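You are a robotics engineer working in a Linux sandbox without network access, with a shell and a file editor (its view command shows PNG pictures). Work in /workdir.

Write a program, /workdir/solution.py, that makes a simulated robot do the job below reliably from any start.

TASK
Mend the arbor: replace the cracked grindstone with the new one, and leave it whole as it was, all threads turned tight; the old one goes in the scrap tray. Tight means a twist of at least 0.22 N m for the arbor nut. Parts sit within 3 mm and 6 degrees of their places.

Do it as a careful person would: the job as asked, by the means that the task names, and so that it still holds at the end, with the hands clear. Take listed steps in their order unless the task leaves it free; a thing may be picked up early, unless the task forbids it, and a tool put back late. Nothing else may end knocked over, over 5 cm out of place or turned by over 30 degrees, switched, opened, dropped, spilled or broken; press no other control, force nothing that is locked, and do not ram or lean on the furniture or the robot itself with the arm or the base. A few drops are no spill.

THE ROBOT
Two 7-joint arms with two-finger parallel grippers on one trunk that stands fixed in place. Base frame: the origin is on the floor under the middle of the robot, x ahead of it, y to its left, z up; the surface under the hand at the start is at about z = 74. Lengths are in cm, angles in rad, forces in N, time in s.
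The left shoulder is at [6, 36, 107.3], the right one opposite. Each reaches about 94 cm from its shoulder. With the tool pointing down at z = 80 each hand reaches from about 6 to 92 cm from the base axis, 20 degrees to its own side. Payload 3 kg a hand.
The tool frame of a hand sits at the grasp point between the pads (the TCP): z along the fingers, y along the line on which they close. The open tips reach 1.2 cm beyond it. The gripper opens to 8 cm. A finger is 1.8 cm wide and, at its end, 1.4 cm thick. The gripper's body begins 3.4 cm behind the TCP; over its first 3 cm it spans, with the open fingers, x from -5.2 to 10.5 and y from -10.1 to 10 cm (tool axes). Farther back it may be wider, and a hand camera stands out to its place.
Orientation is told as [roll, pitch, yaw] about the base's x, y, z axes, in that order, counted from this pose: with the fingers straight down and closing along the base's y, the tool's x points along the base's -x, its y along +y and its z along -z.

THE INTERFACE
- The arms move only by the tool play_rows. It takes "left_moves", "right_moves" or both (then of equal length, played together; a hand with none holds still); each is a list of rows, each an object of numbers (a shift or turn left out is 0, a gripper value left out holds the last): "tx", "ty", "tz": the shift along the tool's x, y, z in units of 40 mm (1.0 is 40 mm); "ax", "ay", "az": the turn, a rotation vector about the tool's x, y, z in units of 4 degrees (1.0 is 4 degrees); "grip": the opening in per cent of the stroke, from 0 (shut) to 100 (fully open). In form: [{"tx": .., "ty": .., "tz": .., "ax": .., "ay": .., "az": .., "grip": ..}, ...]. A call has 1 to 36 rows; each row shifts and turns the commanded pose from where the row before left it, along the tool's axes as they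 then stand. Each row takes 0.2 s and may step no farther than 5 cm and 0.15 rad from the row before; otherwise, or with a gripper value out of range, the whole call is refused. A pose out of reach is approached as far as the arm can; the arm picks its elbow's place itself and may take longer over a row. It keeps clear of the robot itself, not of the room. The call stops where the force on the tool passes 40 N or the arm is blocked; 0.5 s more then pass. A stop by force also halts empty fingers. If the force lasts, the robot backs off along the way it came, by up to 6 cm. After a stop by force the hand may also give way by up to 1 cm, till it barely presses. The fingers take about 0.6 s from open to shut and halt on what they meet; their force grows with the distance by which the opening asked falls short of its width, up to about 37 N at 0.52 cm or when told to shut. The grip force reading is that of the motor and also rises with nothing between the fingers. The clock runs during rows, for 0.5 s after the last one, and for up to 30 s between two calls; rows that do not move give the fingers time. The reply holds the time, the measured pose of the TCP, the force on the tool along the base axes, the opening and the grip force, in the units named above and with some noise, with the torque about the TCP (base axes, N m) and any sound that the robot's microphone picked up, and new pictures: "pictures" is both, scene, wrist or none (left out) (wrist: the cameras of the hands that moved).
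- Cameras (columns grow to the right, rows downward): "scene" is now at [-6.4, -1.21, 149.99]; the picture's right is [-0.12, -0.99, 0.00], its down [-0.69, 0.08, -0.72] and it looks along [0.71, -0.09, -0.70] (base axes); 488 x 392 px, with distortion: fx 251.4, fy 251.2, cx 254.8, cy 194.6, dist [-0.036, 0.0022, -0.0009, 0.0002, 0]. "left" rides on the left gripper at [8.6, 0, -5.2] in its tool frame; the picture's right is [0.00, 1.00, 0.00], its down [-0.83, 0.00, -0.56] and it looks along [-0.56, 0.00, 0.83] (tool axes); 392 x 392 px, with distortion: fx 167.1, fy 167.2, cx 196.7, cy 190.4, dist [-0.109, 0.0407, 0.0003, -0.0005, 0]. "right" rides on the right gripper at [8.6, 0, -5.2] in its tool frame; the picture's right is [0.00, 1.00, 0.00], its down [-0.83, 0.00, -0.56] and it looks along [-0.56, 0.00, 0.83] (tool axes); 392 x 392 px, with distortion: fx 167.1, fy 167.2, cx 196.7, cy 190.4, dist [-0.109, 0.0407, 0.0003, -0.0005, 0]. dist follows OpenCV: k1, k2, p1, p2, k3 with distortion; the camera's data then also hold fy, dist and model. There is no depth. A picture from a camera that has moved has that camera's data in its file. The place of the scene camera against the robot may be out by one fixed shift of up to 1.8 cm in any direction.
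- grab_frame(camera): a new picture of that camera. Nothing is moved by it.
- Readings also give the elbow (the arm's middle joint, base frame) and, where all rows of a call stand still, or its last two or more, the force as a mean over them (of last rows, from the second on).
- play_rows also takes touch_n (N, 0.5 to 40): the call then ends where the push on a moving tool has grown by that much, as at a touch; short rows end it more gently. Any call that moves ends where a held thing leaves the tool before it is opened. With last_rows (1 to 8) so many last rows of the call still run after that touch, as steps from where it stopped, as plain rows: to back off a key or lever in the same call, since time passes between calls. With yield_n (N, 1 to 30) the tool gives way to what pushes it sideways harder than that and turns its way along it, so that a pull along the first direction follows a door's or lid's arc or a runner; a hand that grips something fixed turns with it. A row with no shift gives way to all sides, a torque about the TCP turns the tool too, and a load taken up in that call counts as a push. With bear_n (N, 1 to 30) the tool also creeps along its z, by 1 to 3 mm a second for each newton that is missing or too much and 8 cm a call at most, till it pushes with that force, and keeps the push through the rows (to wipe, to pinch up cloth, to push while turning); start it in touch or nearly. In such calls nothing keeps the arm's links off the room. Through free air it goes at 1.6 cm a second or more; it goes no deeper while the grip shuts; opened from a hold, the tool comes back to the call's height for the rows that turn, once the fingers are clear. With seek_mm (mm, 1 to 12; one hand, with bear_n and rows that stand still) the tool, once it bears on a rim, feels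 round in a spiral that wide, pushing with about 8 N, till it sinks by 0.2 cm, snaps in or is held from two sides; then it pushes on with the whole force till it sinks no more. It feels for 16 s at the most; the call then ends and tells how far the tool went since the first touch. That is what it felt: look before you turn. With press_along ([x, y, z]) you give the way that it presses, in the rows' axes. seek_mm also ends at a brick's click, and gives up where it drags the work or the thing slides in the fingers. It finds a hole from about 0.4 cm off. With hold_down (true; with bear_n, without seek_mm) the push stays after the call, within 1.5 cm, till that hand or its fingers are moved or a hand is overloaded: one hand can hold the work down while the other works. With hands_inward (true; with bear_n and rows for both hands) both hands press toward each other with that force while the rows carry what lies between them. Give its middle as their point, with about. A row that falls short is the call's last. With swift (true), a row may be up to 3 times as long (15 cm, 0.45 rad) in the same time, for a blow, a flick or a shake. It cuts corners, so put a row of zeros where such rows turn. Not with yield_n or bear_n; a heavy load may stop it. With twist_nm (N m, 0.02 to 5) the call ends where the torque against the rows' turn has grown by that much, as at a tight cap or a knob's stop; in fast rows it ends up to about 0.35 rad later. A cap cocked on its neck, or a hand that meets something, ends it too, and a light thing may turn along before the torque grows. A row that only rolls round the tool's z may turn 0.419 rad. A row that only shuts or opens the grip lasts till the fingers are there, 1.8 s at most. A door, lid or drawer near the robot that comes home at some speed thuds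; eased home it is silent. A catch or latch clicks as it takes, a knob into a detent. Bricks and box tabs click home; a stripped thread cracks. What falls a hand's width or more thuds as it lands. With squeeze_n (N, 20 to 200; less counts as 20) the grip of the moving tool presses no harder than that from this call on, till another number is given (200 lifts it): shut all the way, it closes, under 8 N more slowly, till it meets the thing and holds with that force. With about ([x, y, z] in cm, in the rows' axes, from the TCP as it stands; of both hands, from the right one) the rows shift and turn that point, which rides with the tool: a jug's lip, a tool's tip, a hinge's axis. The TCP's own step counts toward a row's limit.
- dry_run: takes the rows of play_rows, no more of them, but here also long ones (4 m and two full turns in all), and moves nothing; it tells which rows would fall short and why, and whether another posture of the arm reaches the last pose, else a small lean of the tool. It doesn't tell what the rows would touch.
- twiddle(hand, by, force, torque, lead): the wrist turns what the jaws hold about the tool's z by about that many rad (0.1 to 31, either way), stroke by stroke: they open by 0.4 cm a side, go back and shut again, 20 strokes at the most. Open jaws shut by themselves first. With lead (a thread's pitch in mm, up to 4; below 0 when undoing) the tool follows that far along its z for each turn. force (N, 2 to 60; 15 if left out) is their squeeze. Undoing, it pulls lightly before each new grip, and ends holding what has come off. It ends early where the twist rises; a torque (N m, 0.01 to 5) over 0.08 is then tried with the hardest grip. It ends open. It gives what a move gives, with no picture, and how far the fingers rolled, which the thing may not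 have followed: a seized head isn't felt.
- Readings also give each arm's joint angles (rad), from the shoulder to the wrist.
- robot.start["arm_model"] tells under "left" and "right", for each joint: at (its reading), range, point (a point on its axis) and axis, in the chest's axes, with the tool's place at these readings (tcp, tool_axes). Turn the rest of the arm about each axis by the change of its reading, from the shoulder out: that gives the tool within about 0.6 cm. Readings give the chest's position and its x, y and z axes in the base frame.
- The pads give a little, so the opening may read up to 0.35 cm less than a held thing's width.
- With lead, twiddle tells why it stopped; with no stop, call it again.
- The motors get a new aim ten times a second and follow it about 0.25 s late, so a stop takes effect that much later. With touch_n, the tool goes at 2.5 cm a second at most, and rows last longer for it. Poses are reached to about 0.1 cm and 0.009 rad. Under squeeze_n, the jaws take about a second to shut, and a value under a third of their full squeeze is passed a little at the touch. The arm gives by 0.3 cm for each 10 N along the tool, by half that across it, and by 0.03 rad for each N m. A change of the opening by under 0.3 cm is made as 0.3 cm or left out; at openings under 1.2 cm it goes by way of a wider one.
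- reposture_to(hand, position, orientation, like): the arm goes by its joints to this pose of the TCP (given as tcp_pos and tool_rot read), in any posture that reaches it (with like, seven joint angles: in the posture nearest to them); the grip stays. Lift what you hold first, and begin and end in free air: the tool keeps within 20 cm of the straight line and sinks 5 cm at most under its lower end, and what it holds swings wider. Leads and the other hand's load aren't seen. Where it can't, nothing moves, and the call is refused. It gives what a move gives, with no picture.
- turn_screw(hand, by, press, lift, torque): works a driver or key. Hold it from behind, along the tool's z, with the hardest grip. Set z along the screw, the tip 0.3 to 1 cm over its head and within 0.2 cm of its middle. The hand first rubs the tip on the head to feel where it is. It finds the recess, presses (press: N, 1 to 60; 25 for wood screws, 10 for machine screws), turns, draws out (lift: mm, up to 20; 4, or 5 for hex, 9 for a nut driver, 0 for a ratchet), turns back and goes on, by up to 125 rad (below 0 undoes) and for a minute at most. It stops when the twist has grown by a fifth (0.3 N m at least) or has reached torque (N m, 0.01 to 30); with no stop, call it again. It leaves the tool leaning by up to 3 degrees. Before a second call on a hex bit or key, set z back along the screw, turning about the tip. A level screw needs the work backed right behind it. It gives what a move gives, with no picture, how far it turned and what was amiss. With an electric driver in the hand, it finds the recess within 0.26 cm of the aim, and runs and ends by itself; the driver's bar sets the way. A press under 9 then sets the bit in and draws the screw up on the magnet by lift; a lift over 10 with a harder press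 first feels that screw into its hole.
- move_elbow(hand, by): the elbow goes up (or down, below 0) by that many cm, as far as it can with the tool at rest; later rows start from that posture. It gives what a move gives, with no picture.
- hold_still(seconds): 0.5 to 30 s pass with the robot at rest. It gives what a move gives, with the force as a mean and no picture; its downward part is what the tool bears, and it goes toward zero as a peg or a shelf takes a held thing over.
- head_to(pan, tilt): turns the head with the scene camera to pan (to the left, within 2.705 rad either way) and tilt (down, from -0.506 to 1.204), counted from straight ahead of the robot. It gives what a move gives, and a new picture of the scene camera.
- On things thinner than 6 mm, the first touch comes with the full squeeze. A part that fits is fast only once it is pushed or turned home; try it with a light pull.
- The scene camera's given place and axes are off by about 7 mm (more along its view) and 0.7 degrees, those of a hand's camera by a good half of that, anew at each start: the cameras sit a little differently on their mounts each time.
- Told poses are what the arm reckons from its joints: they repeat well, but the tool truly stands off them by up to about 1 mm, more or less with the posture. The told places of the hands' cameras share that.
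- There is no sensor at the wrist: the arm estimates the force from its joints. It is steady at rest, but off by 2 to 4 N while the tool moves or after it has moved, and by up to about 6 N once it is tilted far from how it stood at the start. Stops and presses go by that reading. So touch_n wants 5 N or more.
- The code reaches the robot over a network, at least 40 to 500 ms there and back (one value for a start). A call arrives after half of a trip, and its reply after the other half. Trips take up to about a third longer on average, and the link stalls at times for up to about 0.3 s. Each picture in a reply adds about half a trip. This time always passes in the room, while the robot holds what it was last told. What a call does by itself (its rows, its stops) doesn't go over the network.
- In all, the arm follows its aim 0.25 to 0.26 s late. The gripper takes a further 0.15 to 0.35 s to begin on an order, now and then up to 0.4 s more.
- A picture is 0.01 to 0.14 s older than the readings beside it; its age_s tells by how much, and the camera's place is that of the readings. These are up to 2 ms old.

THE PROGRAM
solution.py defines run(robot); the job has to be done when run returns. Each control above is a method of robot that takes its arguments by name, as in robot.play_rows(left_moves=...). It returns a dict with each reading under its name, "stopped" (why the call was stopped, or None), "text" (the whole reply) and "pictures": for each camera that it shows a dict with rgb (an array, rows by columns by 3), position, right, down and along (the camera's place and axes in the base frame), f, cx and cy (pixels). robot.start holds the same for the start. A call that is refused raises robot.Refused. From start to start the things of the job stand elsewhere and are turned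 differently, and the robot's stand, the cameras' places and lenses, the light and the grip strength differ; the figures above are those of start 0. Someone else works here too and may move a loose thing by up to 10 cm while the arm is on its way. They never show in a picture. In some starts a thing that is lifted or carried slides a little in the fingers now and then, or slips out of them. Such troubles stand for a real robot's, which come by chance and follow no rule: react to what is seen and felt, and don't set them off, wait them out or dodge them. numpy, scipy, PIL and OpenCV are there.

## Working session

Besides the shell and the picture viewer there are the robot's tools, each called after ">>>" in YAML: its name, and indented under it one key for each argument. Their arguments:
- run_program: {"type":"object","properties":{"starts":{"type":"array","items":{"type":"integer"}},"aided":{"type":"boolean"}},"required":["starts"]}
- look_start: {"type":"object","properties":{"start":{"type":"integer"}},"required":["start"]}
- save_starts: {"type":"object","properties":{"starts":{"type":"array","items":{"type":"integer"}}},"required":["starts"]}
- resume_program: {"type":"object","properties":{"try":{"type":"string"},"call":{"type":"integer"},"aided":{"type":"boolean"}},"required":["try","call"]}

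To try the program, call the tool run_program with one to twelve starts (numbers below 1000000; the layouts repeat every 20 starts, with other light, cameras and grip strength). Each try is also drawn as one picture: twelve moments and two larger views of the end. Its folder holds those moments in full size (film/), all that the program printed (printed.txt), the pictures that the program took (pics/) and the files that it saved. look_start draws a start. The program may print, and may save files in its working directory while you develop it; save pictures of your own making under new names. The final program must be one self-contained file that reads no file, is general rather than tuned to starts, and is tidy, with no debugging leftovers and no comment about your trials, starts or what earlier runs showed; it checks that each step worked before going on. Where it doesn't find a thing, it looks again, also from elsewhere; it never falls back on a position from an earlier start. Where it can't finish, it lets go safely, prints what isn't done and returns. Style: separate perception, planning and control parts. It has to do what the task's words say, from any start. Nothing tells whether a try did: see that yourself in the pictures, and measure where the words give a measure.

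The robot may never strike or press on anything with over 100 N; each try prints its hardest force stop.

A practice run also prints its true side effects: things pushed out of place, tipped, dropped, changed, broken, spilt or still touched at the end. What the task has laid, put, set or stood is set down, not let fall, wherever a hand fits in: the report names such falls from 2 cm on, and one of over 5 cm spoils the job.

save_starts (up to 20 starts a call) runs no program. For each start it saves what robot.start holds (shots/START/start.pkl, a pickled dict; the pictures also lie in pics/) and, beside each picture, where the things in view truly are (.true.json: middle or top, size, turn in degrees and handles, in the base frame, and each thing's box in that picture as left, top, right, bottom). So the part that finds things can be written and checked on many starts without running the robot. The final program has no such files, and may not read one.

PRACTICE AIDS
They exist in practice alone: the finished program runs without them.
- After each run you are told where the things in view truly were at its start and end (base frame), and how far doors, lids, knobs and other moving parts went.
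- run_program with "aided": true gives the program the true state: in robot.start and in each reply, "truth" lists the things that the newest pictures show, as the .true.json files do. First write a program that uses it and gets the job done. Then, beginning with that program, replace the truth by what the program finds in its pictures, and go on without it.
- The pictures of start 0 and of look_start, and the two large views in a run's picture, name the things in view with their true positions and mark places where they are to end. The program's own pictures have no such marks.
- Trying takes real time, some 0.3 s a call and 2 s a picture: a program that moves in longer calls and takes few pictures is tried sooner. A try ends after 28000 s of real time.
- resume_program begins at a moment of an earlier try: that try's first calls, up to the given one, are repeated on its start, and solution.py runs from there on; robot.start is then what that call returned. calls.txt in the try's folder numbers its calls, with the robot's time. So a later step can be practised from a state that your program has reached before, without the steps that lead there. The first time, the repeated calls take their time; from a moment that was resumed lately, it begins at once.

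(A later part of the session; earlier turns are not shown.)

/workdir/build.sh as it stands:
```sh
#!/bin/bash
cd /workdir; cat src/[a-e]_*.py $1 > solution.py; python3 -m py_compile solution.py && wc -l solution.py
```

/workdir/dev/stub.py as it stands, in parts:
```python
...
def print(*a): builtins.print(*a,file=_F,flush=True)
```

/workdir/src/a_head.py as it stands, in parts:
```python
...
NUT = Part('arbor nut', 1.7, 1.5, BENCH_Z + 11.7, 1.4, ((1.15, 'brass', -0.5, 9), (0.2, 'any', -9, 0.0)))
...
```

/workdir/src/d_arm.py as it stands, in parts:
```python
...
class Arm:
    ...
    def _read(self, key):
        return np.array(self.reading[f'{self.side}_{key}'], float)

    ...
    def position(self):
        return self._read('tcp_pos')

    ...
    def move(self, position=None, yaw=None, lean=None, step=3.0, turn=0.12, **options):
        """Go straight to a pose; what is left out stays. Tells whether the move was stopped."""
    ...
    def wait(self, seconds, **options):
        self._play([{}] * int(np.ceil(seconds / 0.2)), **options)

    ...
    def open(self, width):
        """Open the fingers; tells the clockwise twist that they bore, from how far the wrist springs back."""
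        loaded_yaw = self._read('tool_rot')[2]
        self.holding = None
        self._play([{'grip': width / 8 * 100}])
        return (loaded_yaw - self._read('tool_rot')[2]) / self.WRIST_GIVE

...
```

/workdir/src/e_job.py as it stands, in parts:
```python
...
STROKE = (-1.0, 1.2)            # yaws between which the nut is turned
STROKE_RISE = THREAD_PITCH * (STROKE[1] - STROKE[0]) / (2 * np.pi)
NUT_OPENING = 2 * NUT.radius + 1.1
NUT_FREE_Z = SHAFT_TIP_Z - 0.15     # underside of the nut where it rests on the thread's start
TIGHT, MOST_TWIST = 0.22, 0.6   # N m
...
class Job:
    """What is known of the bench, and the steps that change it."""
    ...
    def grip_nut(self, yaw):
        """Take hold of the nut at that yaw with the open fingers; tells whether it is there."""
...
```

```bash
cd /workdir && cat src/e_job.py; cat dev/trace.py
```

```text
# ======================================================================================================
# Control: the job
# ======================================================================================================

REST = {'left': (42.0, 38.0), 'right': (50.0, -30.0)}
LOOKOUTS = ((55, -12), (45, -25), (50, 5), (68, -15), (35, -10))
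SURVEY_OFFSETS = ((-2, -18), (-8, 0), (-2, 14), (-6, 26), (-18, 12), (-18, -12), (6, -8), (6, 8))
INSPECTION_OFFSETS = ((-3, -5), (-8, 0), (-3, 5), (2, 0))
CALIBRATION_POSES = ((0, 4.0, 0.0), (0, 0, -1.0), (0, 0, 1.2), (-4, 0.5, 0.0), (3, 4.0, 0.0), (0, 0, 0.0))
LOOK_HEIGHT = 5.0               # over the gripping pose, for a close look at a part
STROKE = (-1.0, 1.2)            # yaws between which the nut is turned
STROKE_RISE = THREAD_PITCH * (STROKE[1] - STROKE[0]) / (2 * np.pi)
NUT_OPENING = 2 * NUT.radius + 1.1
NUT_FREE_Z = SHAFT_TIP_Z - 0.15     # underside of the nut where it rests on the thread's start
TIGHT, MOST_TWIST = 0.22, 0.6   # N m
MOST_STROKES = 30
ATTEMPTS = 10


class Job:
    """What is known of the bench, and the steps that change it."""

    def __init__(self, robot):
        self.robot = robot
        self.right, self.left = Arm(robot, 'right'), Arm(robot, 'left')
        self.axis = self.map = None
        self.first_views = []
        self.mounted = {OLD_STONE, FLANGE, SLEEVE, NUT}
        self.loose = {}             # part -> middle of its underside
        self.nut_z = NUT.seat

    def steps(self):
        return [('find the arbor', self.locate_arbor),
                ('find the new grindstone and the scrap tray', self.survey),
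                *((f'take off the {part.name}', partial(self.carry, self.right, part, self.park))
                  for part in (NUT, SLEEVE, FLANGE)),
                ('lay the cracked grindstone in the scrap tray', self.scrap),
                *((f'put on the {part.name}', partial(self.carry, self.right, part, self.put_on))
                  for part in (NEW_STONE, FLANGE, SLEEVE, NUT)),
                ('turn the nut tight', self.tighten),
                ('take the hands away', partial(self.rest, self.right))]

    # ---- getting about ----

    def travel(self, arm, xy, z=TRAVEL_Z, yaw=0.0, lean=0.0):
        """Go to a pose over the bench, turning the hand at that end of the way where it has room to."""
        turn_first = True
        if self.map:
            here, there = (self.map.room_to_turn(arm.side, at(place, z), (arm.yaw, arm.lean), (yaw, lean))
                           for place in (arm.aim, xy))
            turn_first = here >= min(there, 1.5)
        arm.travel(xy, z, yaw, lean, turn_first)

    def hover(self, arm, stance):
        if stance is None:
            raise Trouble(f'a part or its place is out of the {arm.side} arm\'s reach')
        self.travel(arm, stance.tcp, TRAVEL_Z, stance.yaw, stance.lean)

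    def rest(self, arm):
        self.travel(arm, REST[arm.side], SURVEY_Z + 5)

    # ---- looking ----

    def look_from(self, arm, xy):
        self.travel(arm, into_reach(arm.side, xy, 4.0, least=42.0), SURVEY_Z)
        return arm.look()

    def look_about(self, arm):
        """Views of the bench from one spot round the arbor after another."""
        for offset in SURVEY_OFFSETS:
            if arm is self.right or offset[1] >= 0:
                yield self.look_from(arm, self.axis + offset)

    def calibrate_on(self, arm, part, guess):
        """Calibrate the hand's camera on a part; gives the part's place, or None if that failed."""
        views = [arm.look()]
        for dx, dz, yaw in CALIBRATION_POSES:
            arm.go(at(into_reach(arm.side, guess[:2] + (dx, 0), 1.0), TRAVEL_Z + dz), yaw)
            views.append(arm.look())
        arm.mount, place = calibrate(views, part, guess) or (None, None)
        return place

    def locate_arbor(self):
        guess = find_arbor([View(picture) for picture in self.robot.start['pictures'].values()])
        self.rest(self.left)
        for lookout in LOOKOUTS:
            if guess is None:
                guess = find_arbor([self.look_from(self.right, lookout)])
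            if guess is not None:
                guess = find_arbor([self.look_from(self.right, guess - (5, 0))])
            place = None if guess is None else self.calibrate_on(self.right, NUT, at(guess, NUT.seat))
            if place is not None:
                self.axis = place[:2]
                return
            guess = None
        raise Trouble('the arbor is not to be seen')

    def survey(self):
        views = self.first_views
        for view in self.look_about(self.right):
            views.append(view)
            if len(views) >= 3:
                stone = find_part(views, NEW_STONE, at(self.axis, BENCH_Z), 45)
                tray = find_tray(views, self.axis, 55)
                if stone is not None and tray is not None:
                    self.loose[NEW_STONE] = stone
                    self.map = BenchMap(self.axis, views, tray, self.loose, self.mounted)
                    return
        raise Trouble('the new grindstone or the scrap tray is not to be seen')

    def relocate_tray(self, arm):
        for view in chain([arm.look()], self.look_about(arm)):
            tray = find_tray([view], self.map.tray.centre, 25)
            if tray:
                self.map.tray = tray
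                return
        raise Trouble('the scrap tray is not to be seen')

    def search_for(self, arm, part):
        """Middle and axis of a part that has gone astray, however it lies."""
        views, inspected = [], [*self.loose.values()]
        for view in self.look_about(arm):
            views.append(view)
            for blob in find_newcomers(views, self.first_views, part, self.axis, 48) if len(views) > 1 else ():
                if all(distance(blob, other) > 1.5 for other in inspected):
                    inspected.append(blob)
                    pose = self.inspect(arm, part, blob)
                    if pose:
                        return pose
        raise Trouble(f'the {part.name} is not to be seen')

    def inspect(self, arm, part, place):
        """Look at a place from close by and from several sides; gives the part's pose if it lies there."""
        views = []
        for offset in INSPECTION_OFFSETS:
            stance = self.map.stance(arm.side, at(into_reach(arm.side, place[:2] + offset, 1.0), TRAVEL_Z), 8.0)
            if stance.room > 1.5:
                self.hover(arm, stance)
                views.append(arm.look())
        return fit_pose(views, part, place) if len(views) > 1 else None

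    # ---- taking parts ----

    def carry(self, arm, part, deliver):
        """Take the part from wherever it is and deliver it; fetch it again if it slips."""
        for _ in range(ATTEMPTS):
            try:
                if not (part in self.mounted and self.lift_off(part)):
                    self.pick_up(arm, part)
                if deliver(arm, part):
                    return
            except Slipped:
                arm.wait(2.0)
                arm.open(opening_for(part))
                self.loose.pop(part, None)
                if arm is self.right and distance(arm.position, self.axis) < 7.0:
                    self.mounted.add(part)
        raise Trouble(f'the {part.name} does not stay in the fingers')

    def lift_off(self, part):
        """Lift the part off the shaft; tells whether the fingers found it there."""
        arm = self.right
        self.travel(arm, self.axis)
        if part == NUT:
            found = self.unscrew()
        else:
            arm.open(opening_for(part))
            arm.lower(part.seat + part.grip)
            found = arm.close_on(part)
        self.mounted.discard(part)
        if not found:
            arm.open(opening_for(part))
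        arm.rise(TRAVEL_Z, step=0.7)
        return found

    def pick_up(self, arm, part):
        """Take the part from the bench, level in the upright hand."""
        for _ in range(ATTEMPTS):
            place = self.loose.pop(part, None)
            if place is None:
                arm.rise(TRAVEL_Z)
            else:
                stance = self.map.grip(arm.side, part, place + UP * part.height / 2)
                self.hover(arm, stance)
            seen = find_part([arm.look()], part, self.map.on_ground(arm.position), 14)
            if seen is None:
                self.retrieve(arm, part, *self.search_for(arm, part))
            elif place is None or distance(seen, place) > 1.0:
                self.loose[part] = self.map.on_ground(seen)
            elif stance.lean:
                self.retrieve(arm, part, seen + UP * part.height / 2, UP)
            else:
                arm.open(stance.opening)
                arm.lower(stance.tcp[2] + LOOK_HEIGHT)
                seen = find_part([arm.look()], part, place, 1.5)
                if seen is not None and self.seize(arm, part, at(seen, stance.tcp[2])):
                    return
        raise Trouble(f'the fingers get no hold of the {part.name}')

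    def seize(self, arm, part, tcp, width=None):
        """Come down on the part with open fingers and lift it; tells whether they got hold of it."""
        opening = min(arm.gap, 8.0)
        arm.go(at(tcp, arm.aim[2]), within=0.1)
        if not (arm.lower(tcp[2]) < 0.5 and arm.close_on(part, width)):
            arm.open(opening)
        arm.rise(TRAVEL_Z)
        return arm.holding is not None

    def retrieve(self, arm, part, middle, axis):
        """Grip a part that lies awkwardly as best the hand can, and lay it down in the open, flat if possible."""
        stance = self.map.grip(arm.side, part, middle, axis)
        self.hover(arm, stance)
        arm.open(stance.opening)
        width = part.height if stance.opening < opening_for(part) else 2 * part.radius
        if self.seize(arm, part, stance.tcp, width):
            spot = self.find_room(arm, part, (arm.side,), self.axis)
            lean, upright_z = flattest_lean(stance, axis), BENCH_Z + part.radius + 0.5
            self.hover(arm, self.map.stance(arm.side, at(spot, BENCH_Z + 1.5), width + 1.0, leans=(lean,)))
            arm.lower(upright_z, overshoot=part.radius)
            arm.open(width + 1.0)
            self.loose[part] = spot

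    # ---- delivering parts ----

    def hover_with(self, arm, part, place):
        self.hover(arm, self.map.stance(arm.side, place + UP * part.grip, 2 * part.radius + 1.0))

    def find_room(self, arm, part, sides, near):
        """Take the held part over a bare spot of the bench that these arms reach; gives the spot."""
        for _ in range(ATTEMPTS):
            spot = self.map.free_spot(part, sides, near)
            if spot is None:
                break
            self.hover_with(arm, part, spot)
            if is_bare(arm.look(), spot, part.radius + 1.0):
                return spot
            self.map.occupy(spot, part.radius + 1.0)
        raise Trouble(f'there is no room on the bench for the {part.name}')

    def lay(self, arm, part, place):
        """Lay the held part down on the place that the hand is over; tells whether nothing was in the way."""
        grip_z = place[2] + part.grip
        arm.go(at(place, grip_z + 4.0), step=1.5)
        if arm.lower(grip_z, overshoot=0.8) > 1.0:
            return False
        arm.open(2 * part.radius + 1.0)
        arm.rise(grip_z + LOOK_HEIGHT)
        seen = find_part([arm.look()], part, place, 4)
        self.loose[part] = place if seen is None else seen
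        return True

    def park(self, arm, part, sides=('right',), near=None):
        """Lay the held part on a bare spot of the bench that these arms reach."""
        while True:
            spot = self.find_room(arm, part, sides, self.axis if near is None else near)
            if self.lay(arm, part, spot):
                return True
            self.map.occupy(spot, part.radius + 1.0)

    def lay_in_tray(self, arm, part):
        """Lay the held part in the tray or, if that is too far, where the other hand can take it."""
        for _ in range(ATTEMPTS):
            centre = self.map.tray.centre
            if not within_reach(arm.side, centre, -1.5):
                return self.park(arm, part, ('left', 'right'), centre)
            place = at(into_reach(arm.side, centre), TRAY_FLOOR_Z)
            self.hover_with(arm, part, place)
            self.relocate_tray(arm)
            if distance(self.map.tray.centre, centre) < 0.7 and distance(arm.position, place) < 0.7:
                if self.lay(arm, part, place):
                    return True
        raise Trouble(f'the {part.name} does not go into the scrap tray')

    def scrap(self):
        def in_tray():
            return self.map.tray.rim_distance(*self.loose[OLD_STONE][:2]) < 0.5 - OLD_STONE.radius

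        self.carry(self.right, OLD_STONE, self.lay_in_tray)
        if not in_tray():
            self.rest(self.right)
            for offset in INSPECTION_OFFSETS:
                place = self.loose[OLD_STONE]
                seen = find_part([self.look_from(self.left, place[:2] + offset)], OLD_STONE, place, 14)
                if seen is not None and self.calibrate_on(self.left, OLD_STONE, seen) is not None:
                    self.carry(self.left, OLD_STONE, self.lay_in_tray)
                    break
            self.rest(self.left)
        if not in_tray():
            raise Trouble('neither hand gets the cracked grindstone into the scrap tray')

    def put_on(self, arm, part):
        """Slide the held part over the shaft; tells whether it went home, else it lies on the bench again."""
        grip_z = (NUT_FREE_Z if part == NUT else part.seat) + part.grip
        self.travel(arm, self.axis)
        arm.go(at(self.axis, SHAFT_TIP_Z + part.grip + 1.0), within=0.08)
        arm.move(at(self.axis, grip_z - 0.6), step=0.15, touch_n=8.0)
        if part == NUT or arm.position[2] > grip_z + 0.8:
            arm.move(arm.aim + 0.4 * UP)
            arm.seek()
        if arm.position[2] > grip_z + 0.8:
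            arm.rise(TRAVEL_Z, step=0.7)
            self.park(arm, part)
            return False
        arm.open(opening_for(part))
        self.mounted.add(part)
        return True

    # ---- the nut ----

    def grip_nut(self, yaw):
        """Take hold of the nut at that yaw with the open fingers; tells whether it is there."""
        arm = self.right
        arm.move(at(self.axis, self.nut_z + NUT.grip), step=0.5, touch_n=10.0)
        arm.move(yaw=yaw, turn=0.3)
        if arm.close_on(NUT):
            return True
        arm.open(NUT_OPENING)
        return arm.close_on(NUT)

    def unscrew(self):
        """Turn the nut till it comes off in the fingers; tells whether it was on the shaft."""
        arm = self.right
        for _ in range(MOST_STROKES):
            arm.open(NUT_OPENING)
            if not self.grip_nut(STROKE[0]):
                return False
            before = arm.position, arm.axes
            arm.move(yaw=STROKE[1])
            if self.nut_z < NUT.seat + 1.5 * STROKE_RISE:
                self.axis = felt_centre(before, (arm.position, arm.axes))
            self.nut_z = min(self.nut_z + STROKE_RISE, NUT_FREE_Z)
            if self.nut_z > NUT_FREE_Z - THREAD_PITCH:
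                z = arm.position[2]
                arm.move(arm.aim + 0.5 * UP, step=0.1)
                if arm.position[2] > z + 0.3:
                    self.nut_z = NUT_FREE_Z
                    return True
                arm.move(arm.aim - 0.5 * UP, step=0.25)
        raise Trouble('the nut does not come off')

    def tighten(self):
        """Turn the nut down till two strokes have ended against a firm twist, and see that it is home."""
        arm, firm_strokes = self.right, 0
        arm.open(NUT_OPENING)
        for _ in range(MOST_STROKES):
            if not self.grip_nut(STROKE[1]):
                raise Trouble('the nut is not on the shaft')
            stopped = arm.move(yaw=STROKE[0], twist_nm=MOST_TWIST)
            twist = arm.open(NUT_OPENING)
            self.nut_z = max(self.nut_z - STROKE_RISE, NUT.seat)
            firm_strokes += stopped or twist > TIGHT
            if firm_strokes == 2:
                break
        else:
            raise Trouble('the nut does not get tight')
        self.travel(arm, self.axis)
        seen, _ = fit_outline(arm.look(), NUT, at(self.axis, NUT.seat), (0, 0, 1.0))
        if abs(seen[2] - NUT.seat) > 0.3:
            raise Trouble('the nut is tight but not at its place')

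    # ---- giving up ----

    def let_go(self):
        """Lay down what a hand holds, and take the hands away, as far as that can be done."""
        for arm in (self.right, self.left):
            part = arm.holding
            with suppress(Trouble, Slipped, self.robot.Refused):
                if part and part not in self.mounted:
                    self.park(arm, part, (arm.side,), arm.position)
            with suppress(Trouble, Slipped, self.robot.Refused):
                if arm.holding and part not in self.mounted:
                    arm.lower(BENCH_Z + part.grip, overshoot=0.8)
                if arm.gap < 7.0:
                    arm.open(min(8.0, arm.gap + 1.2))
                arm.rise(TRAVEL_Z)


def run(robot):
    job = Job(robot)
    steps = job.steps()
    try:
        while steps:
            steps[0][1]()
            del steps[0]
    except (Trouble, Slipped, robot.Refused) as trouble:
        job.let_go()
        print(f'Stopped: {trouble}. Not done: ' + '; '.join(name for name, _ in steps) + '.')
    else:
        print('The arbor is mended.')


# ---- dev trace (logging only) ----
import pickle, sys, builtins, time, traceback
LOG=[]; _F=open('notes.txt','w'); np.set_printoptions(suppress=True,precision=2,linewidth=200)
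CALLS=[0]
def note(*a): builtins.print(CALLS[0],*a,file=_F,flush=True)
def _short(x):
    if isinstance(x,Part): return x.name
    if isinstance(x,Arm): return x.side
    if isinstance(x,View): return 'view'
    if isinstance(x,(list,tuple)): return '['+','.join(_short(y) for y in x)+']'
    if isinstance(x,(float,np.floating)): return '%.2f'%x
    if isinstance(x,Tray): return 'Tray%s%s'%(x.centre,x.size)
    if isinstance(x,Stance): return 'Stance%s yaw %.1f lean %.2f open %.1f room %.1f'%(x.tcp,x.yaw,x.lean,x.opening,x.room)
    if callable(x): return 'fn'
    return str(x)
def _wrap(f,name,skip=0,enter=False):
    def g(*a,**k):
        if enter: note('>',name,*map(_short,a[skip:]))
        try: r=f(*a,**k)
        except Exception as e:
            if isinstance(e,(Slipped,Trouble)) and not getattr(e,'told',0):
                e.told=1; note('!!',type(e).__name__,e,'in',name,[(A.side,A.position,A.gap,A.reading['stopped']) for A in (JOB.right,JOB.left)])
            raise
        if not enter: note('  ',name,*map(_short,a[skip:]),'->',_short(r))
        return r
    return g
for n in ('find_part','find_arbor','find_tray','calibrate','is_bare','fit_pose'): globals()[n]=_wrap(globals()[n],n,1)
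for n in ('carry','search_for','retrieve','tighten','scrap','survey'): setattr(Job,n,_wrap(getattr(Job,n),n,1,True))
for n in ('hover','lift_off','seize','lay','put_on'): setattr(Job,n,_wrap(getattr(Job,n),n,1))
for n in ('lower','seek'): setattr(Arm,n,_wrap(getattr(Arm,n),n,1))
find_newcomers=(lambda f:lambda *a:(lambda r:(note('   newcomers',r[:,:2].round(1).tolist()),r)[1])(f(*a)))(find_newcomers)
_de=optimize.differential_evolution
def de(*a,**k):
    r=_de(*a,**k); note('   de %.2f'%-r.fun,r.x); return r
optimize.differential_evolution=de
_look=Arm.look
def look(self):
    v=_look(self); q=dict(v.picture); q['rgb']=cv2.imencode('.png',q['rgb'])[1]; f=sys._getframe(1)
    LOG.append(dict(pic=q,truth=self.reading.get('truth'),tag=f.f_code.co_name,part=getattr(f.f_locals.get('part'),'name',None),side=self.side,tcp=self.position,axes=self.axes,gap=self.gap,holding=self.holding and self.holding.name,t=self.reading['t'],mount=self.mount,call=CALLS[0]))
    return v
Arm.look=look
_take=Arm._take_reading
def take(self,r):
    CALLS[0]+=1
    if r['stopped'] and 'as much as was asked' not in r['stopped']: note('   STOP',r['stopped'][:90],r[self.side+'_tcp_pos'])
    if 'heard' in r['text']: note('   ',[x for x in r['text'].split('\n') if 'heard' in x])
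    ELBOW[0]=min(ELBOW[0],r['right_elbow'][1])
    _take(self,r)
ELBOW=[0]
Arm._take_reading=take
_open=Arm.open
def open_(self,w):
    m=self._read('moment')[2]; r=_open(self,w); n=sys._getframe(1).f_code.co_name
    if n=='tighten': note('   twist %.2f moment %.2f z %.2f'%(r,m-self._read('moment')[2],self.position[2]))
    if n=='put_on': note('   rel',self.position-at(JOB.axis,0))
    return r
Arm.open=open_
_fit=fit_outline
def fit_outline(*a):
    r=_fit(*a)
    if sys._getframe(1).f_code.co_name=='tighten': note('   nut seen',r)
    return r
_init=Job.__init__
def init(self,robot):
    global JOB; JOB=self; _init(self,robot)
Job.__init__=init
_run=run
def run(robot):
    try: _run(robot)
    finally:
        note('END',JOB.right.reading['t'],'elbow',ELBOW,'cpu',time.process_time()); pickle.dump(dict(log=LOG,axis=JOB.axis),open('log.pkl','wb'))
```

```bash
cd /workdir && tail -32 runs/028_start5/notes.txt; echo; grep -v "find_part\|hover\|lower\|is_bare" runs/028_start9/notes.txt
```

```text
267    find_part arbor nut [ 35.49 -22.04  74.  ] 14 -> [ 35.59 -22.08  74.  ]
270    lower 80.40 -> 0.11
271    find_part arbor nut [ 35.59 -22.09  74.  ] 1.50 -> [ 35.58 -22.09  74.  ]
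275    lower 75.40 -> -0.01
277    seize right arbor nut [ 35.58 -22.09  75.4 ] -> True
284    STOP stopped in row 3 (right hand): it sank and bears again, or is held from two sides; the com [46.47, -11.04, 87.84]
284    seek -> None
285    rel [-0.01 -0.07 87.85]
285    put_on right arbor nut -> True
285 > tighten
286    twist 0.00 moment 0.02 z 87.85
291    twist 0.07 moment 0.03 z 87.84
296    twist 0.00 moment -0.05 z 87.81
301    twist 0.00 moment -0.08 z 87.72
306    twist 0.00 moment 0.00 z 87.67
311    twist 0.00 moment -0.01 z 87.63
316    twist 0.00 moment 0.02 z 87.56
321    twist 0.00 moment 0.00 z 87.54
326    twist 0.00 moment 0.05 z 87.49
331    twist 0.00 moment 0.00 z 87.44
336    twist 0.00 moment 0.03 z 87.33
341    twist 0.30 moment -0.01 z 87.30
346    twist -0.07 moment -0.03 z 87.23
351    twist -0.17 moment -0.02 z 87.17
356    twist 0.00 moment 0.03 z 87.16
361    twist 0.00 moment 0.09 z 87.08
366    twist 0.00 moment 0.14 z 87.14
371    twist 0.00 moment 0.15 z 87.14
375    STOP stopped in row 15 (right hand): the torque grew by the amount asked; the commanded pose is [46.57, -11.02, 87.15]
376    twist -0.33 moment -0.15 z 87.14
380    nut seen (array([ 46.48, -10.97,  85.73]), 0.621194064617157)
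382 END 716.0 elbow [-37.4] cpu 7.13564611

0    find_arbor -> [ 43.5 -12. ]
9    find_arbor -> [ 46.  -11.5]
23    calibrate arbor nut [ 46.  -11.5  85.7] -> [[ 0.08  0.17 -0.32 -0.    0.01 -0.  ],[ 46.46 -10.97  85.7 ]]
23 > survey
31    find_tray [ 46.46 -10.97] 55 -> Tray[36.99  7.13][13.29 12.18]
31 > carry right arbor nut fn
117    lift_off arbor nut -> True
126    lay right arbor nut [ 46.46 -26.47  74.  ] -> True
126 > carry right spacer sleeve fn
133    lift_off spacer sleeve -> True
141    lay right spacer sleeve [ 35.46 -21.97  74.  ] -> True
141 > carry right steel flange fn
150    STOP stopped in row 6 (right hand): the held thing left the tool; the commanded pose is now the [46.45, -10.91, 89.01]
150 !! Slipped  in lift_off [('right', array([ 46.45, -10.91,  89.01]), 0.0, 'stopped in row 6 (right hand): the held thing left the tool; the commanded pose is now the measured one'), ('left', array([ 42.05,  37.97, 109.95]), 7.99, None)]
159    lift_off steel flange -> True
167    lay right steel flange [52.46  3.53 74.  ] -> True
167 > scrap
167 > carry right cracked grindstone fn
174    lift_off cracked grindstone -> True
178    find_tray [36.99  7.13] 25 -> Tray[37.01  7.  ][13.21 12.18]
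184    lay right cracked grindstone [36.99  7.13 74.4 ] -> True
184 > carry right new grindstone fn
198    seize right new grindstone [40.16 -8.94 76.7 ] -> True
206    rel [ 0.07 -0.03 83.64]
206    put_on right new grindstone -> True
206 > carry right steel flange fn
219    seize right steel flange [52.47  3.61 75.4 ] -> True
224    rel [ 0.04 -0.01 84.88]
224    put_on right steel flange -> True
224 > carry right spacer sleeve fn
236    seize right spacer sleeve [ 35.54 -21.93  75.4 ] -> True
242    rel [ 0.08 -0.05 85.94]
242    put_on right spacer sleeve -> True
242 > carry right arbor nut fn
255    seize right arbor nut [ 46.45 -26.42  75.4 ] -> True
260    STOP stopped in row 3 (right hand): it sank and bears again, or is held from two sides; the com [46.5, -11.0, 87.86]
260    seek -> None
261    rel [-0.   -0.07 87.86]
261    put_on right arbor nut -> True
261 > tighten
262    twist -0.07 moment -0.02 z 87.86
267    twist 0.00 moment -0.02 z 87.79
272    twist -0.07 moment -0.03 z 87.77
277    twist 0.00 moment -0.03 z 87.68
282    twist 0.00 moment -0.03 z 87.63
287    twist 0.00 moment 0.03 z 87.60
292    twist -0.07 moment 0.02 z 87.57
297    twist 0.00 moment 0.00 z 87.51
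302    twist -0.10 moment 0.04 z 87.51
307    twist -0.03 moment 0.08 z 87.43
312    twist 0.07 moment -0.03 z 87.40
317    twist 0.00 moment 0.12 z 87.33
322    twist 0.00 moment 0.05 z 87.33
327    twist 0.07 moment 0.00 z 87.26
332    twist 0.00 moment 0.13 z 87.22
337    twist 0.07 moment 0.12 z 87.08
342    twist 0.00 moment 0.11 z 87.15
347    twist 0.33 moment 0.27 z 87.05
352    twist 0.03 moment 0.18 z 87.08
357    twist 0.33 moment 0.25 z 87.07
362    nut seen (array([ 46.5 , -10.93,  85.66]), 0.5908313393592834)
364 END 762.1 elbow [-36.5] cpu 6.65623151
```

```bash
cd /workdir && ls -la dev; grep -l twiddle dev/* runs/*/calls.txt 2>/dev/null; for f in $(grep -l twiddle runs/*/calls.txt | head -3); do echo $f; grep twiddle $f | cut -c1-250 | head; done; grep -h -i "twiddle\|rolled" runs/*/printed.txt | cut -c1-400 | head -20
```

```text
total 140
drwxr-xr-x  2 agent agent 4096 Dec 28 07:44 .
drwxr-xr-x 10 agent agent 4096 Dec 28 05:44 ..
-rw-r--r--  1 agent agent 1080 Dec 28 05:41 chroma.py
-rw-r--r--  1 agent agent  545 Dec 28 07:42 crops.py
-rw-r--r--  1 agent agent  738 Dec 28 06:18 data.py
-rw-r--r--  1 agent agent 7144 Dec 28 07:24 drop.py
-rw-r--r--  1 agent agent  842 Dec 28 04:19 e1.py
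-rw-r--r--  1 agent agent  952 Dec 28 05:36 e10.py
-rw-r--r--  1 agent agent  809 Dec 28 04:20 e2.py
-rw-r--r--  1 agent agent  435 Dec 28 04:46 e3.py
-rw-r--r--  1 agent agent  756 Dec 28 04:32 e4.py
-rw-r--r--  1 agent agent 2614 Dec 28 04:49 e5.py
-rw-r--r--  1 agent agent 1019 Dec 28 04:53 e6.py
-rw-r--r--  1 agent agent  978 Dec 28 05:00 e7.py
-rw-r--r--  1 agent agent 1663 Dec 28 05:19 e8.py
-rw-r--r--  1 agent agent  881 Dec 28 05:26 e9.py
-rw-r--r--  1 agent agent 1276 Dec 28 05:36 geo.py
-rw-r--r--  1 agent agent 1528 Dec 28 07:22 kin.py
-rw-r--r--  1 agent agent 2469 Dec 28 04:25 lib0.py
-rw-r--r--  1 agent agent 2705 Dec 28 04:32 lib1.py
-rw-r--r--  1 agent agent 1212 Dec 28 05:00 lib2.py
-rw-r--r--  1 agent agent  806 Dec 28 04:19 mont.py
-rw-r--r--  1 agent agent  928 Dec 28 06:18 p1.py
-rw-r--r--  1 agent agent 2371 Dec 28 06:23 p2.py
-rw-r--r--  1 agent agent 1699 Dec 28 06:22 p3.py
-rw-r--r--  1 agent agent 1249 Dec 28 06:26 p4.py
-rw-r--r--  1 agent agent  824 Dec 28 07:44 p5.py
-rw-r--r--  1 agent agent 5926 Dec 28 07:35 pose.py
-rw-r--r--  1 agent agent 2737 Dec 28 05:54 stub.py
-rw-r--r--  1 agent agent  633 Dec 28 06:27 t1.py
-rw-r--r--  1 agent agent  928 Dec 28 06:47 t2.py
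-rw-r--r--  1 agent agent  432 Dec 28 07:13 t3.py
-rw-r--r--  1 agent agent 3526 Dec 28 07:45 trace.py
dev/e2.py
dev/e4.py
dev/e9.py
runs/003_start0/calls.txt
runs/004_start0/calls.txt
runs/005_start0/calls.txt
runs/006_start0/calls.txt
runs/007_start0/calls.txt
runs/015_start20/calls.txt
runs/003_start0/calls.txt
16 44.2 s twiddle
18 78.7 s twiddle
20 112.9 s twiddle
22 147.8 s twiddle
24 183.4 s twiddle
26 202.4 s twiddle
runs/004_start0/calls.txt
16 44.2 s twiddle
18 78.7 s twiddle
20 112.9 s twiddle
22 147.8 s twiddle
24 183.4 s twiddle
26 202.4 s twiddle
runs/005_start0/calls.txt
24 36.5 s twiddle
26 51.4 s twiddle
28 66.3 s twiddle
30 81.1 s twiddle
32 96.5 s twiddle
34 111.8 s twiddle
36 126.8 s twiddle
38 141.8 s twiddle
40 157.1 s twiddle
42 172.4 s twiddle
44.2 twiddle -> [71.51, -11.08, 86.85] [-0.004, -0.003, -3.138] F [-1.7, -1.0, -2.1] M [0.05, -0.19, -0.01] gap 5.15 0.0 stop None j7 -2.478 ['fingers rolled: -6.283', 'strokes: 3']
78.7 twiddle -> [71.47, -11.09, 86.95] [0.004, -0.001, -3.136] F [-0.9, -1.7, -2.3] M [0.23, -0.14, -0.02] gap 5.15 0.1 stop None j7 -2.494 ['fingers rolled: -6.283', 'strokes: 3']
112.9 twiddle -> [71.46, -11.12, 87.15] [0.0, 0.007, -3.138] F [-2.1, -1.3, -2.0] M [0.17, -0.28, -0.09] gap 5.15 0.1 stop None j7 -2.499 ['fingers rolled: -6.283', 'strokes: 3']
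147.8 twiddle -> [71.48, -11.09, 87.31] [-0.007, 0.009, -3.136] F [-1.1, 0.0, 0.3] M [0.05, -0.22, 0.01] gap 5.15 0.1 stop None j7 -2.51 ['fingers rolled: -6.283', 'strokes: 3']
183.4 twiddle -> [71.46, -11.12, 87.47] [-0.01, 0.007, -3.14] F [-1.7, -1.0, -1.9] M [0.06, -0.24, 0.16] gap 5.15 0.0 stop None j7 -2.51 ['fingers rolled: -6.283', 'strokes: 3']
202.4 twiddle -> [71.46, -11.04, 88.01] [-0.003, 0.014, -2.265] F [-0.9, 1.1, -3.5] M [-0.14, -0.13, -0.1] gap 3.36 18.3 stop it has come off its thread and is still held j7 -3.323 ['fingers rolled: -4.014', 'strokes: 2', 'stopped: it has come off its thread and is still held']
36.5 twiddle -> [71.47, -11.24, 86.73] [0.002, 0.0, 1.604] F [-1.9, -0.4, -0.8] M [0.04, -0.21, 0.09] gap 5.18 0.1 ey -32.39 ['fingers rolled: -2.409', 'strokes: 2']
51.4 twiddle -> [71.45, -11.13, 86.83] [-0.009, 0.001, 1.6] F [-1.6, -0.3, -0.4] M [0.02, -0.21, 0.07] gap 5.15 0.0 ey -31.99 ['fingers rolled: -2.409', 'strokes: 2']
66.3 twiddle -> [71.47, -11.16, 86.9] [-0.007, 0.0, 1.6] F [-0.8, -0.3, -1.4] M [-0.15, -0.04, 0.06] gap 5.15 0.0 ey -31.8 ['fingers rolled: -2.409', 'strokes: 2']
81.1 twiddle -> [71.39, -11.19, 86.96] [0.004, 0.0, 1.602] F [-2.5, -0.8, -2.5] M [0.09, -0.29, 0.15] gap 5.15 0.1 ey -31.6 ['fingers rolled: -2.409', 'strokes: 2']
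96.5 twiddle -> [71.49, -11.12, 87.14] [0.002, 0.0, 1.603] F [-1.4, -0.1, -2.5] M [-0.05, -0.17, 0.04] gap 5.15 0.0 ey -31.41 ['fingers rolled: -2.409', 'strokes: 2']
111.8 twiddle -> [71.48, -11.19, 87.2] [0.0, -0.002, 1.603] F [-2.6, 1.4, -1.7] M [-0.08, -0.31, 0.07] gap 5.18 0.1 ey -31.3 ['fingers rolled: -2.409', 'strokes: 2']
126.8 twiddle -> [71.47, -11.13, 87.22] [0.004, -0.002, 1.597] F [-1.3, 1.3, -1.6] M [-0.21, -0.22, 0.01] gap 5.15 0.0 ey -31.2 ['fingers rolled: -2.409', 'strokes: 2']
141.8 twiddle -> [71.47, -11.16, 87.29] [0.0, -0.002, 1.607] F [-1.5, 0.2, -1.4] M [-0.03, -0.19, 0.0] gap 5.18 0.1 ey -31.19 ['fingers rolled: -2.409', 'strokes: 2']
157.1 twiddle -> [71.48, -11.14, 87.33] [0.0, -0.001, 1.601] F [-0.4, -0.2, -1.5] M [0.06, -0.08, 0.09] gap 5.15 0.1 ey -31.1 ['fingers rolled: -2.409', 'strokes: 2']
172.4 twiddle -> [71.49, -11.14, 87.38] [0.003, 0.0, 1.602] F [-2.3, 0.0, -1.9] M [0.03, -0.2, 0.06] gap 5.15 0.0 ey -31.02 ['fingers rolled: -2.409', 'strokes: 2']
187.3 twiddle -> [71.48, -11.22, 87.45] [0.005, 0.0, 1.6] F [-2.5, 0.2, -2.2] M [0.0, -0.35, 0.02] gap 5.18 0.0 ey -31.0 ['fingers rolled: -2.409', 'strokes: 2']
202.6 twiddle -> [71.48, -11.17, 87.48] [-0.002, -0.003, 1.601] F [-1.0, 1.3, -0.6] M [-0.12, -0.17, 0.21] gap 5.15 0.0 ey -31.0 ['fingers rolled: -2.409', 'strokes: 2']
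217.6 twiddle -> [71.49, -11.2, 87.52] [0.002, 0.002, 1.605] F [-1.8, -0.2, -0.8] M [0.12, -0.16, 0.11] gap 5.18 0.1 ey -30.9 ['fingers rolled: -2.409', 'strokes: 2']
233.5 twiddle -> [71.48, -11.14, 87.62] [-0.001, 0.002, 1.6] F [-2.4, 0.5, -0.8] M [-0.11, -0.25, 0.08] gap 5.15 0.1 ey -30.88 ['fingers rolled: -2.409', 'strokes: 2']
```

```bash
cd /workdir && sed -n '340,385p' runs/028_start5/calls.txt | cut -c1-200; cat dev/drop.py | head -60
```

```text
340 628.8 s play_rows
341 630.7 s play_rows
342 631.5 s play_rows
343 633.6 s play_rows
344 635.5 s play_rows
345 639.9 s play_rows
346 640.9 s play_rows
347 641.6 s play_rows
348 643.9 s play_rows
349 645.5 s play_rows
350 649.9 s play_rows
351 651.1 s play_rows
352 651.9 s play_rows
353 654.0 s play_rows
354 655.7 s play_rows
355 660.1 s play_rows
356 661.3 s play_rows
357 662.0 s play_rows
358 664.2 s play_rows
359 665.9 s play_rows
360 670.2 s play_rows
361 671.4 s play_rows
362 672.2 s play_rows
363 674.3 s play_rows
364 676.0 s play_rows
365 683.2 s play_rows
366 684.5 s play_rows
367 685.3 s play_rows
368 687.5 s play_rows
369 689.1 s play_rows
370 694.7 s play_rows
371 695.7 s play_rows
372 696.5 s play_rows
373 698.6 s play_rows
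374 700.3 s play_rows
375 706.3 s play_rows
376 707.5 s play_rows
377 708.5 s play_rows
378 709.9 s play_rows
379 710.6 s play_rows
380 711.4 s play_rows
381 713.4 s play_rows
382 716.0 s play_rows


# ---- dev trace (logging only) ----
import pickle, sys, builtins, time, traceback
LOG=[]; _F=open('notes.txt','w'); np.set_printoptions(suppress=True,precision=2,linewidth=200)
CALLS=[0]
def note(*a): builtins.print(CALLS[0],*a,file=_F,flush=True)
def _short(x):
    if isinstance(x,Part): return x.name
    if isinstance(x,Arm): return x.side
    if isinstance(x,View): return 'view'
    if isinstance(x,(list,tuple)): return '['+','.join(_short(y) for y in x)+']'
    if isinstance(x,(float,np.floating)): return '%.2f'%x
    if isinstance(x,Tray): return 'Tray%s%s'%(x.centre,x.size)
    if callable(x): return 'fn'
    return str(x)
def _wrap(f,name,skip=0,enter=False):
    def g(*a,**k):
        if enter: note('>',name,*map(_short,a[skip:]))
        try: r=f(*a,**k)
        except Exception as e:
            if isinstance(e,(Slipped,Trouble)) and not getattr(e,'told',0):
                e.told=1; note('!!',type(e).__name__,e,'in',name,[(A.side,A.position,A.gap,A.reading['stopped']) for A in (JOB.right,JOB.left)])
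            raise
        if not enter: note('  ',name,*map(_short,a[skip:]),'->',_short(r))
        return r
    return g
for n in ('find_part','find_arbor','find_tray','calibrate','is_bare','felt_centre'): globals()[n]=_wrap(globals()[n],n,1)
for n in ('carry','search','tighten','scrap','survey'): setattr(Job,n,_wrap(getattr(Job,n),n,1,True))
for n in ('hover','lift_off','pick_up','lay','put_on','unscrew'): setattr(Job,n,_wrap(getattr(Job,n),n,1))
for n in ('lower','seek'): setattr(Arm,n,_wrap(getattr(Arm,n),n,1))
BenchMap.best_yaw=(lambda f:lambda s,h,side,tcp,o:(lambda y:(note('   yaw %.1f gap %.1f'%(y,s.clearance(h,tcp,y,o))),y)[1])(f(s,h,side,tcp,o)))(BenchMap.best_yaw)
_look=Arm.look
def look(self):
    v=_look(self); q=dict(v.picture); q['rgb']=cv2.imencode('.png',q['rgb'])[1]; f=sys._getframe(1)
    LOG.append(dict(pic=q,truth=self.reading.get('truth'),tag=f.f_code.co_name,part=getattr(f.f_locals.get('part'),'name',None),side=self.side,tcp=self.position,axes=self.axes,gap=self.gap,holding=self.holding and self.holding.name,t=self.reading['t'],mount=self.mount,call=CALLS[0]))
    return v
Arm.look=look
_take=Arm._take_reading
def take(self,r):
    CALLS[0]+=1
    if r['stopped'] and 'touch' not in r['stopped']: note('   STOP',r['stopped'][:90],r[self.side+'_tcp_pos'])
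    if 'heard' in r['text']: note('   ',[x for x in r['text'].split('\n') if 'heard' in x])
    ELBOW[0]=min(ELBOW[0],r['right_elbow'][1])
    _take(self,r)
ELBOW=[0]
Arm._take_reading=take
_open=Arm.open
def open_(self,w):
    m=self._read('moment')[2]; r=_open(self,w); n=sys._getframe(1).f_code.co_name
    if n=='tighten': note('   twist %.2f moment %.2f z %.2f'%(r,m-self._read('moment')[2],self.position[2]))
    if n=='put_on': note('   rel',self.position-at(JOB.axis,0))
    return r
Arm.open=open_
_fit=fit_outline
def fit_outline(*a):
    r=_fit(*a)
    if sys._getframe(1).f_code.co_name=='tighten': note('   nut seen',r)
    return r
_init=Job.__init__
```

```bash
cd /workdir && cat dev/e9.py; sed -n '283,288p' runs/028_start5/calls.txt;  sed -n '259,263p' runs/028_start9/calls.txt; cat > dev/tw.py <<'EOF'


def run(robot):
    np.set_printoptions(suppress=True,precision=3,linewidth=200)
    job=Job(robot); arm=job.right; job.axis=arm.position[:2].copy(); job.nut_z=NUT_FREE_Z
    F=open('notes.txt','w')
    def tr():
        for t in arm.reading.get('truth') or []:
            if 'nut' in t['name']: return {k:v for k,v in t.items() if k in('middle','turn','position','yaw','turn_deg')}
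    def rd(): return 'yaw %.3f M %.2f F %s'%(arm._read('tool_rot')[2],arm._read('moment')[2],arm._read('force'))
    arm.open(NUT_OPENING)
    for i in range(23):
        job.grip_nut(STROKE[1]); a=rd(); t0=arm.reading['t']
        st=arm.move(yaw=STROKE[0],twist_nm=MOST_TWIST); b=rd(); t1=arm.reading['t']
        arm.wait(0.6,pictures='wrist' if i>11 else 'none'); c=rd(); T=tr()
        arm.open(NUT_OPENING); d=rd()
        job.nut_z = max(job.nut_z - STROKE_RISE, NUT.seat)
        print(i,'%.1f'%(t1-t0),st,'|',a[:18],'|',b,'|',c[:18],'|',d,'|',T if i>11 else '',file=F,flush=True)
    print(arm.reading.get('truth'),file=F)
EOF
./build.sh dev/tw.py
```

```text
def run(robot):
    A=Arm(robot,'right'); name='arbor nut'
    def s(tag): 
        l=A.last; t=truth(A.snap(),name); print(tag,A.p,l['right_tool_rot'][2],l['right_force'],'Mz',l['right_moment'][2],l['right_grasp_force'],'|',t['centre'][2],t['yaw'],(l['stopped'] or '')[11:50],[x for x in extra(l) if 'stopped' not in x] or '')
    c=A.p; s('start')
    def regrip(y):
        A.play([{'grip':56}]); A.go(c,ori(y),astep=0.3,quiet=True); A.play([{'grip':0}],squeeze_n=200)
    for tw in (0.3,0.4,0.5,0.6,0.8,1.0):
        regrip(0.5); A.go(c,ori(-0.3),astep=0.05,twist_nm=tw,quiet=True); s('cw %.2f'%tw)
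    for tw in (0.2,0.3,0.4,0.5,0.6,0.8):
        regrip(-0.3); A.go(c,ori(0.2),astep=0.05,twist_nm=tw,quiet=True); s('ccw %.2f'%tw)
        if not A.last['stopped']: break
    regrip(0.9)
    A.last=robot.twiddle(hand='right',by=2.0,force=30,lead=1.5,torque=0.35); s('twiddle')
283 496.4 s play_rows
284 501.8 s play_rows
285 503.0 s play_rows
286 504.1 s play_rows
287 504.9 s play_rows
288 506.3 s play_rows
259 516.1 s play_rows
260 521.7 s play_rows
261 523.1 s play_rows
262 524.4 s play_rows
263 525.4 s play_rows
1080 solution.py
```

>>> resume_program:
  try: "028_start5"
  call: 285
  aided: true

```text
start 5: the program ran to its end; ended at 780 s after 139 calls; force stops 0; side effects: none; picture: runs/029_start5/film.png
truly, at the start (base frame, cm): new grindstone middle [40.1, -40.2, 75.2], turned -126.0 degrees; steel flange middle [46.5, -11.0, 83.8], turned -90.0 degrees; spacer sleeve middle [46.5, -11.0, 85.0], turned -90.0 degrees; arbor nut middle [46.5, -11.0, 86.4], turned -90.0 degrees; cracked grindstone middle [46.5, -11.0, 82.1], turned -90.0 degrees; arbor tray top [42.3, 7.6, 74.4], turned -108.0 degrees; leaflet middle [69.1, -22.0, 87.3], turned -100.0 degrees; scrap tray middle [42.3, 7.6, 75.5], turned -108.0 degrees; dressing stick middle [54.5, 28.5, 74.8], turned -4.0 degrees
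truly, at the end (base frame, cm): new grindstone middle [46.5, -11.1, 82.1], turned -127.0 degrees; steel flange middle [46.4, -11.0, 83.8], turned -90.0 degrees; spacer sleeve middle [46.4, -11.0, 85.0], turned -91.0 degrees; arbor nut middle [46.5, -11.0, 86.4], turned -145.0 degrees; cracked grindstone middle [42.5, 7.7, 75.6], turned -62.0 degrees; arbor tray top [42.3, 7.6, 74.4], turned -108.0 degrees; scrap tray middle [42.3, 7.6, 75.5], turned -108.0 degrees; leaflet middle [69.1, -22.0, 87.3], turned -100.0 degrees; brown mailer right inner wall middle [39.8, 40.6, 74.1], turned to 0.0 degrees (shut 90.0, open 0.0); brown mailer right wall top middle [39.8, 44.5, 74.1], turned to 0.0 degrees (shut 90.0, open 0.0); polish bar middle [39.0, 28.5, 74.8], turned 3.0 degrees; brown mailer right outer wall middle [39.8, 48.5, 74.1], turned to -0.0 degrees (shut 90.0, open 0.0); brown mailer right back ear middle [49.2, 49.9, 74.1], turned to 0.0 degrees (shut 90.0, open 0.0); dressing stick middle [54.5, 28.5, 74.8], turned -4.0 degrees; brown mailer right front ear middle [30.3, 49.9, 74.1], turned to -0.0 degrees (shut 90.0, open 0.0); brown mailer right lid wing middle [58.7, 50.6, 74.1], turned to 0.0 degrees (shut 90.0, open 0.0)
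truly, parts that move: brown mailer right inner wall turns from 90 (shut) to 0 (open) degrees: 0 at the start, 0 to 0 on the way, 0 at the end; brown mailer right wall top turns from 90 (shut) to 0 (open) degrees: 0 at the start, 0 to 0 on the way, 0 at the end; brown mailer right outer wall turns from 90 (shut) to 0 (open) degrees: -0 at the start, -0 to -0 on the way, -0 at the end; brown mailer right back ear turns from 90 (shut) to 0 (open) degrees: 0 at the start, 0 to 0 on the way, 0 at the end; brown mailer right front ear turns from 90 (shut) to 0 (open) degrees: -0 at the start, -0 to -0 on the way, -0 at the end; brown mailer right lid wing turns from 90 (shut) to 0 (open) degrees: 0 at the start, 0 to 0 on the way, 0 at the end
```

```bash
cd /workdir && cut -c1-330 runs/029_start5/notes.txt
```

```text
0 4.3 False | yaw 1.204 M 0.12 F | yaw -1.006 M 0.07 F [ 2.5  0.8 -0.6] | yaw -1.006 M 0.08  | yaw -1.007 M 0.05 F [ 1.7 -3.5 -0.7] | 
1 4.7 False | yaw 1.203 M -0.08  | yaw -1.000 M 0.08 F [ 2.5  0.4 -0.6] | yaw -1.000 M 0.08  | yaw -1.000 M 0.06 F [ 1.1 -2.7 -0.8] | 
2 4.7 False | yaw 1.206 M -0.06  | yaw -0.993 M 0.17 F [-0.6 -0.6 -0.5] | yaw -0.993 M 0.16  | yaw -0.995 M 0.19 F [ 0.3 -4.1 -0.9] | 
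3 4.3 False | yaw 1.206 M 0.26 F | yaw -0.995 M 0.05 F [ 1.4  1.2 -1.4] | yaw -0.995 M 0.06  | yaw -0.996 M -0.04 F [ 2.5 -0.7 -1.9] | 
4 4.3 False | yaw 1.211 M 0.02 F | yaw -0.990 M 0.13 F [ 0.3  1.1 -1.2] | yaw -0.990 M 0.13  | yaw -0.991 M 0.11 F [ 2.1 -2.5 -1.1] | 
5 4.4 False | yaw 1.209 M 0.07 F | yaw -0.993 M 0.14 F [-1.2  1.9 -1.6] | yaw -0.993 M 0.15  | yaw -0.993 M 0.13 F [ 0.8 -1.5 -1.6] | 
6 4.5 False | yaw 1.213 M 0.11 F | yaw -0.986 M 0.19 F [ 2.1  3.1 -1.2] | yaw -0.986 M 0.18  | yaw -0.990 M 0.16 F [ 0.9 -1.3 -1.2] | 
7 6.4 False | yaw 1.213 M -0.20  | yaw -0.983 M 0.09 F [ 0.5  0.2 -0.7] | yaw -0.983 M 0.09  | yaw -0.985 M 0.03 F [ 1.3 -3.7 -0.5] | 
8 4.4 False | yaw 1.217 M 0.14 F | yaw -0.990 M 0.06 F [ 2.4  1.1 -2.2] | yaw -0.990 M 0.06  | yaw -0.981 M 0.05 F [ 1.9 -2.4 -2.5] | 
9 4.3 False | yaw 1.217 M 0.11 F | yaw -0.984 M 0.13 F [-2.4 -0.4 -0.4] | yaw -0.984 M 0.10  | yaw -0.988 M 0.11 F [ 1.2 -2.3 -1.8] | 
10 4.3 False | yaw 1.220 M 0.06 F | yaw -0.977 M 0.10 F [-1.   1.8 -0.4] | yaw -0.976 M 0.12  | yaw -0.977 M 0.09 F [-0.3 -2.8 -0.3] | 
11 4.3 False | yaw 1.222 M -0.04  | yaw -0.981 M 0.01 F [ 1.5  1.  -2.4] | yaw -0.979 M -0.04 | yaw -0.979 M 0.00 F [-0.6 -3.1 -2.3] | 
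12 4.4 False | yaw 1.223 M 0.15 F | yaw -0.977 M -0.05 F [-3.1 -0.8  0.1] | yaw -0.977 M -0.01 | yaw -0.977 M -0.02 F [ 0.3 -3.1 -0.3] | {'yaw': 93.0}
13 4.4 False | yaw 1.225 M 0.17 F | yaw -0.974 M 0.05 F [3.3 0.1 0.6] | yaw -0.976 M 0.06  | yaw -0.976 M 0.01 F [ 2.5 -3.2  0.6] | {'yaw': -33.0}
14 4.8 False | yaw 1.227 M 0.05 F | yaw -0.967 M 0.17 F [ 1.6 -1.7 -1.3] | yaw -0.970 M 0.14  | yaw -0.970 M 0.07 F [ 1.2 -1.9 -1.1] | {'yaw': -142.0}
15 7.8 False | yaw 1.230 M 0.12 F | yaw -0.962 M 0.40 F [ 1.1 -1.  -2.2] | yaw -0.965 M 0.30  | yaw -0.974 M 0.21 F [ 1.1 -0.3 -2. ] | {'yaw': -142.0}
16 5.6 False | yaw 1.232 M 0.10 F | yaw -0.963 M 0.25 F [ 2.   0.4 -1.7] | yaw -0.967 M 0.16  | yaw -0.968 M 0.06 F [ 0.6 -1.9 -1.9] | {'yaw': -143.0}
17 7.2 False | yaw 1.236 M -0.04  | yaw -0.963 M 0.43 F [ 2.  -0.8  0.3] | yaw -0.969 M 0.15  | yaw -0.969 M 0.16 F [ 2.1 -1.9 -0.5] | {'yaw': -144.0}
18 7.6 False | yaw 1.237 M 0.04 F | yaw -0.958 M 0.38 F [ 1.3 -2.4 -1.6] | yaw -0.963 M 0.21  | yaw -0.963 M 0.13 F [ 1.5 -2.3 -1.5] | {'yaw': -144.0}
19 3.0 True | yaw 1.237 M -0.08  | yaw 0.436 M 0.05 F [ 0.3 -1.3 -0.5] | yaw 0.443 M 0.00 F | yaw 0.443 M 0.12 F [ 0.8 -1.8 -0.7] | {'yaw': -144.0}
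20 6.8 False | yaw 1.213 M -0.08  | yaw -0.984 M 0.32 F [ 1.9  0.  -0.2] | yaw -0.988 M 0.20  | yaw -0.988 M 0.09 F [ 0.7 -2.1 -0.2] | {'yaw': -145.0}
21 1.3 True | yaw 1.210 M 0.13 F | yaw 0.967 M -0.03 F [ 1.1 -1.  -0.1] | yaw 0.972 M 0.07 F | yaw 0.972 M -0.03 F [ 1.6 -1.2 -0.5] | {'yaw': -145.0}
22 7.7 True | yaw 1.202 M -0.12  | yaw -0.888 M 0.05 F [ 2.  -1.4  0. ] | yaw -0.887 M 0.13  | yaw -0.885 M 0.18 F [ 1.7 -1.4 -0.1] | {'yaw': -145.0}
[{'name': 'new grindstone', 'centre': [46.5, -11.1, 82.1], 'size': [5.6, 5.6, 2.5], 'yaw': -127.0, 'tilt': 0, 'foot_top_z': [80.9, 83.4]}, {'name': 'steel flange', 'centre': [46.4, -11.0, 83.8], 'size': [3.8, 3.8, 0.9], 'yaw': -90.0, 'tilt': 0, 'foot_top_z': [83.4, 84.3]}, {'name': 'spacer sleeve', 'centre': [46.4, -11.0, 85.0],
```

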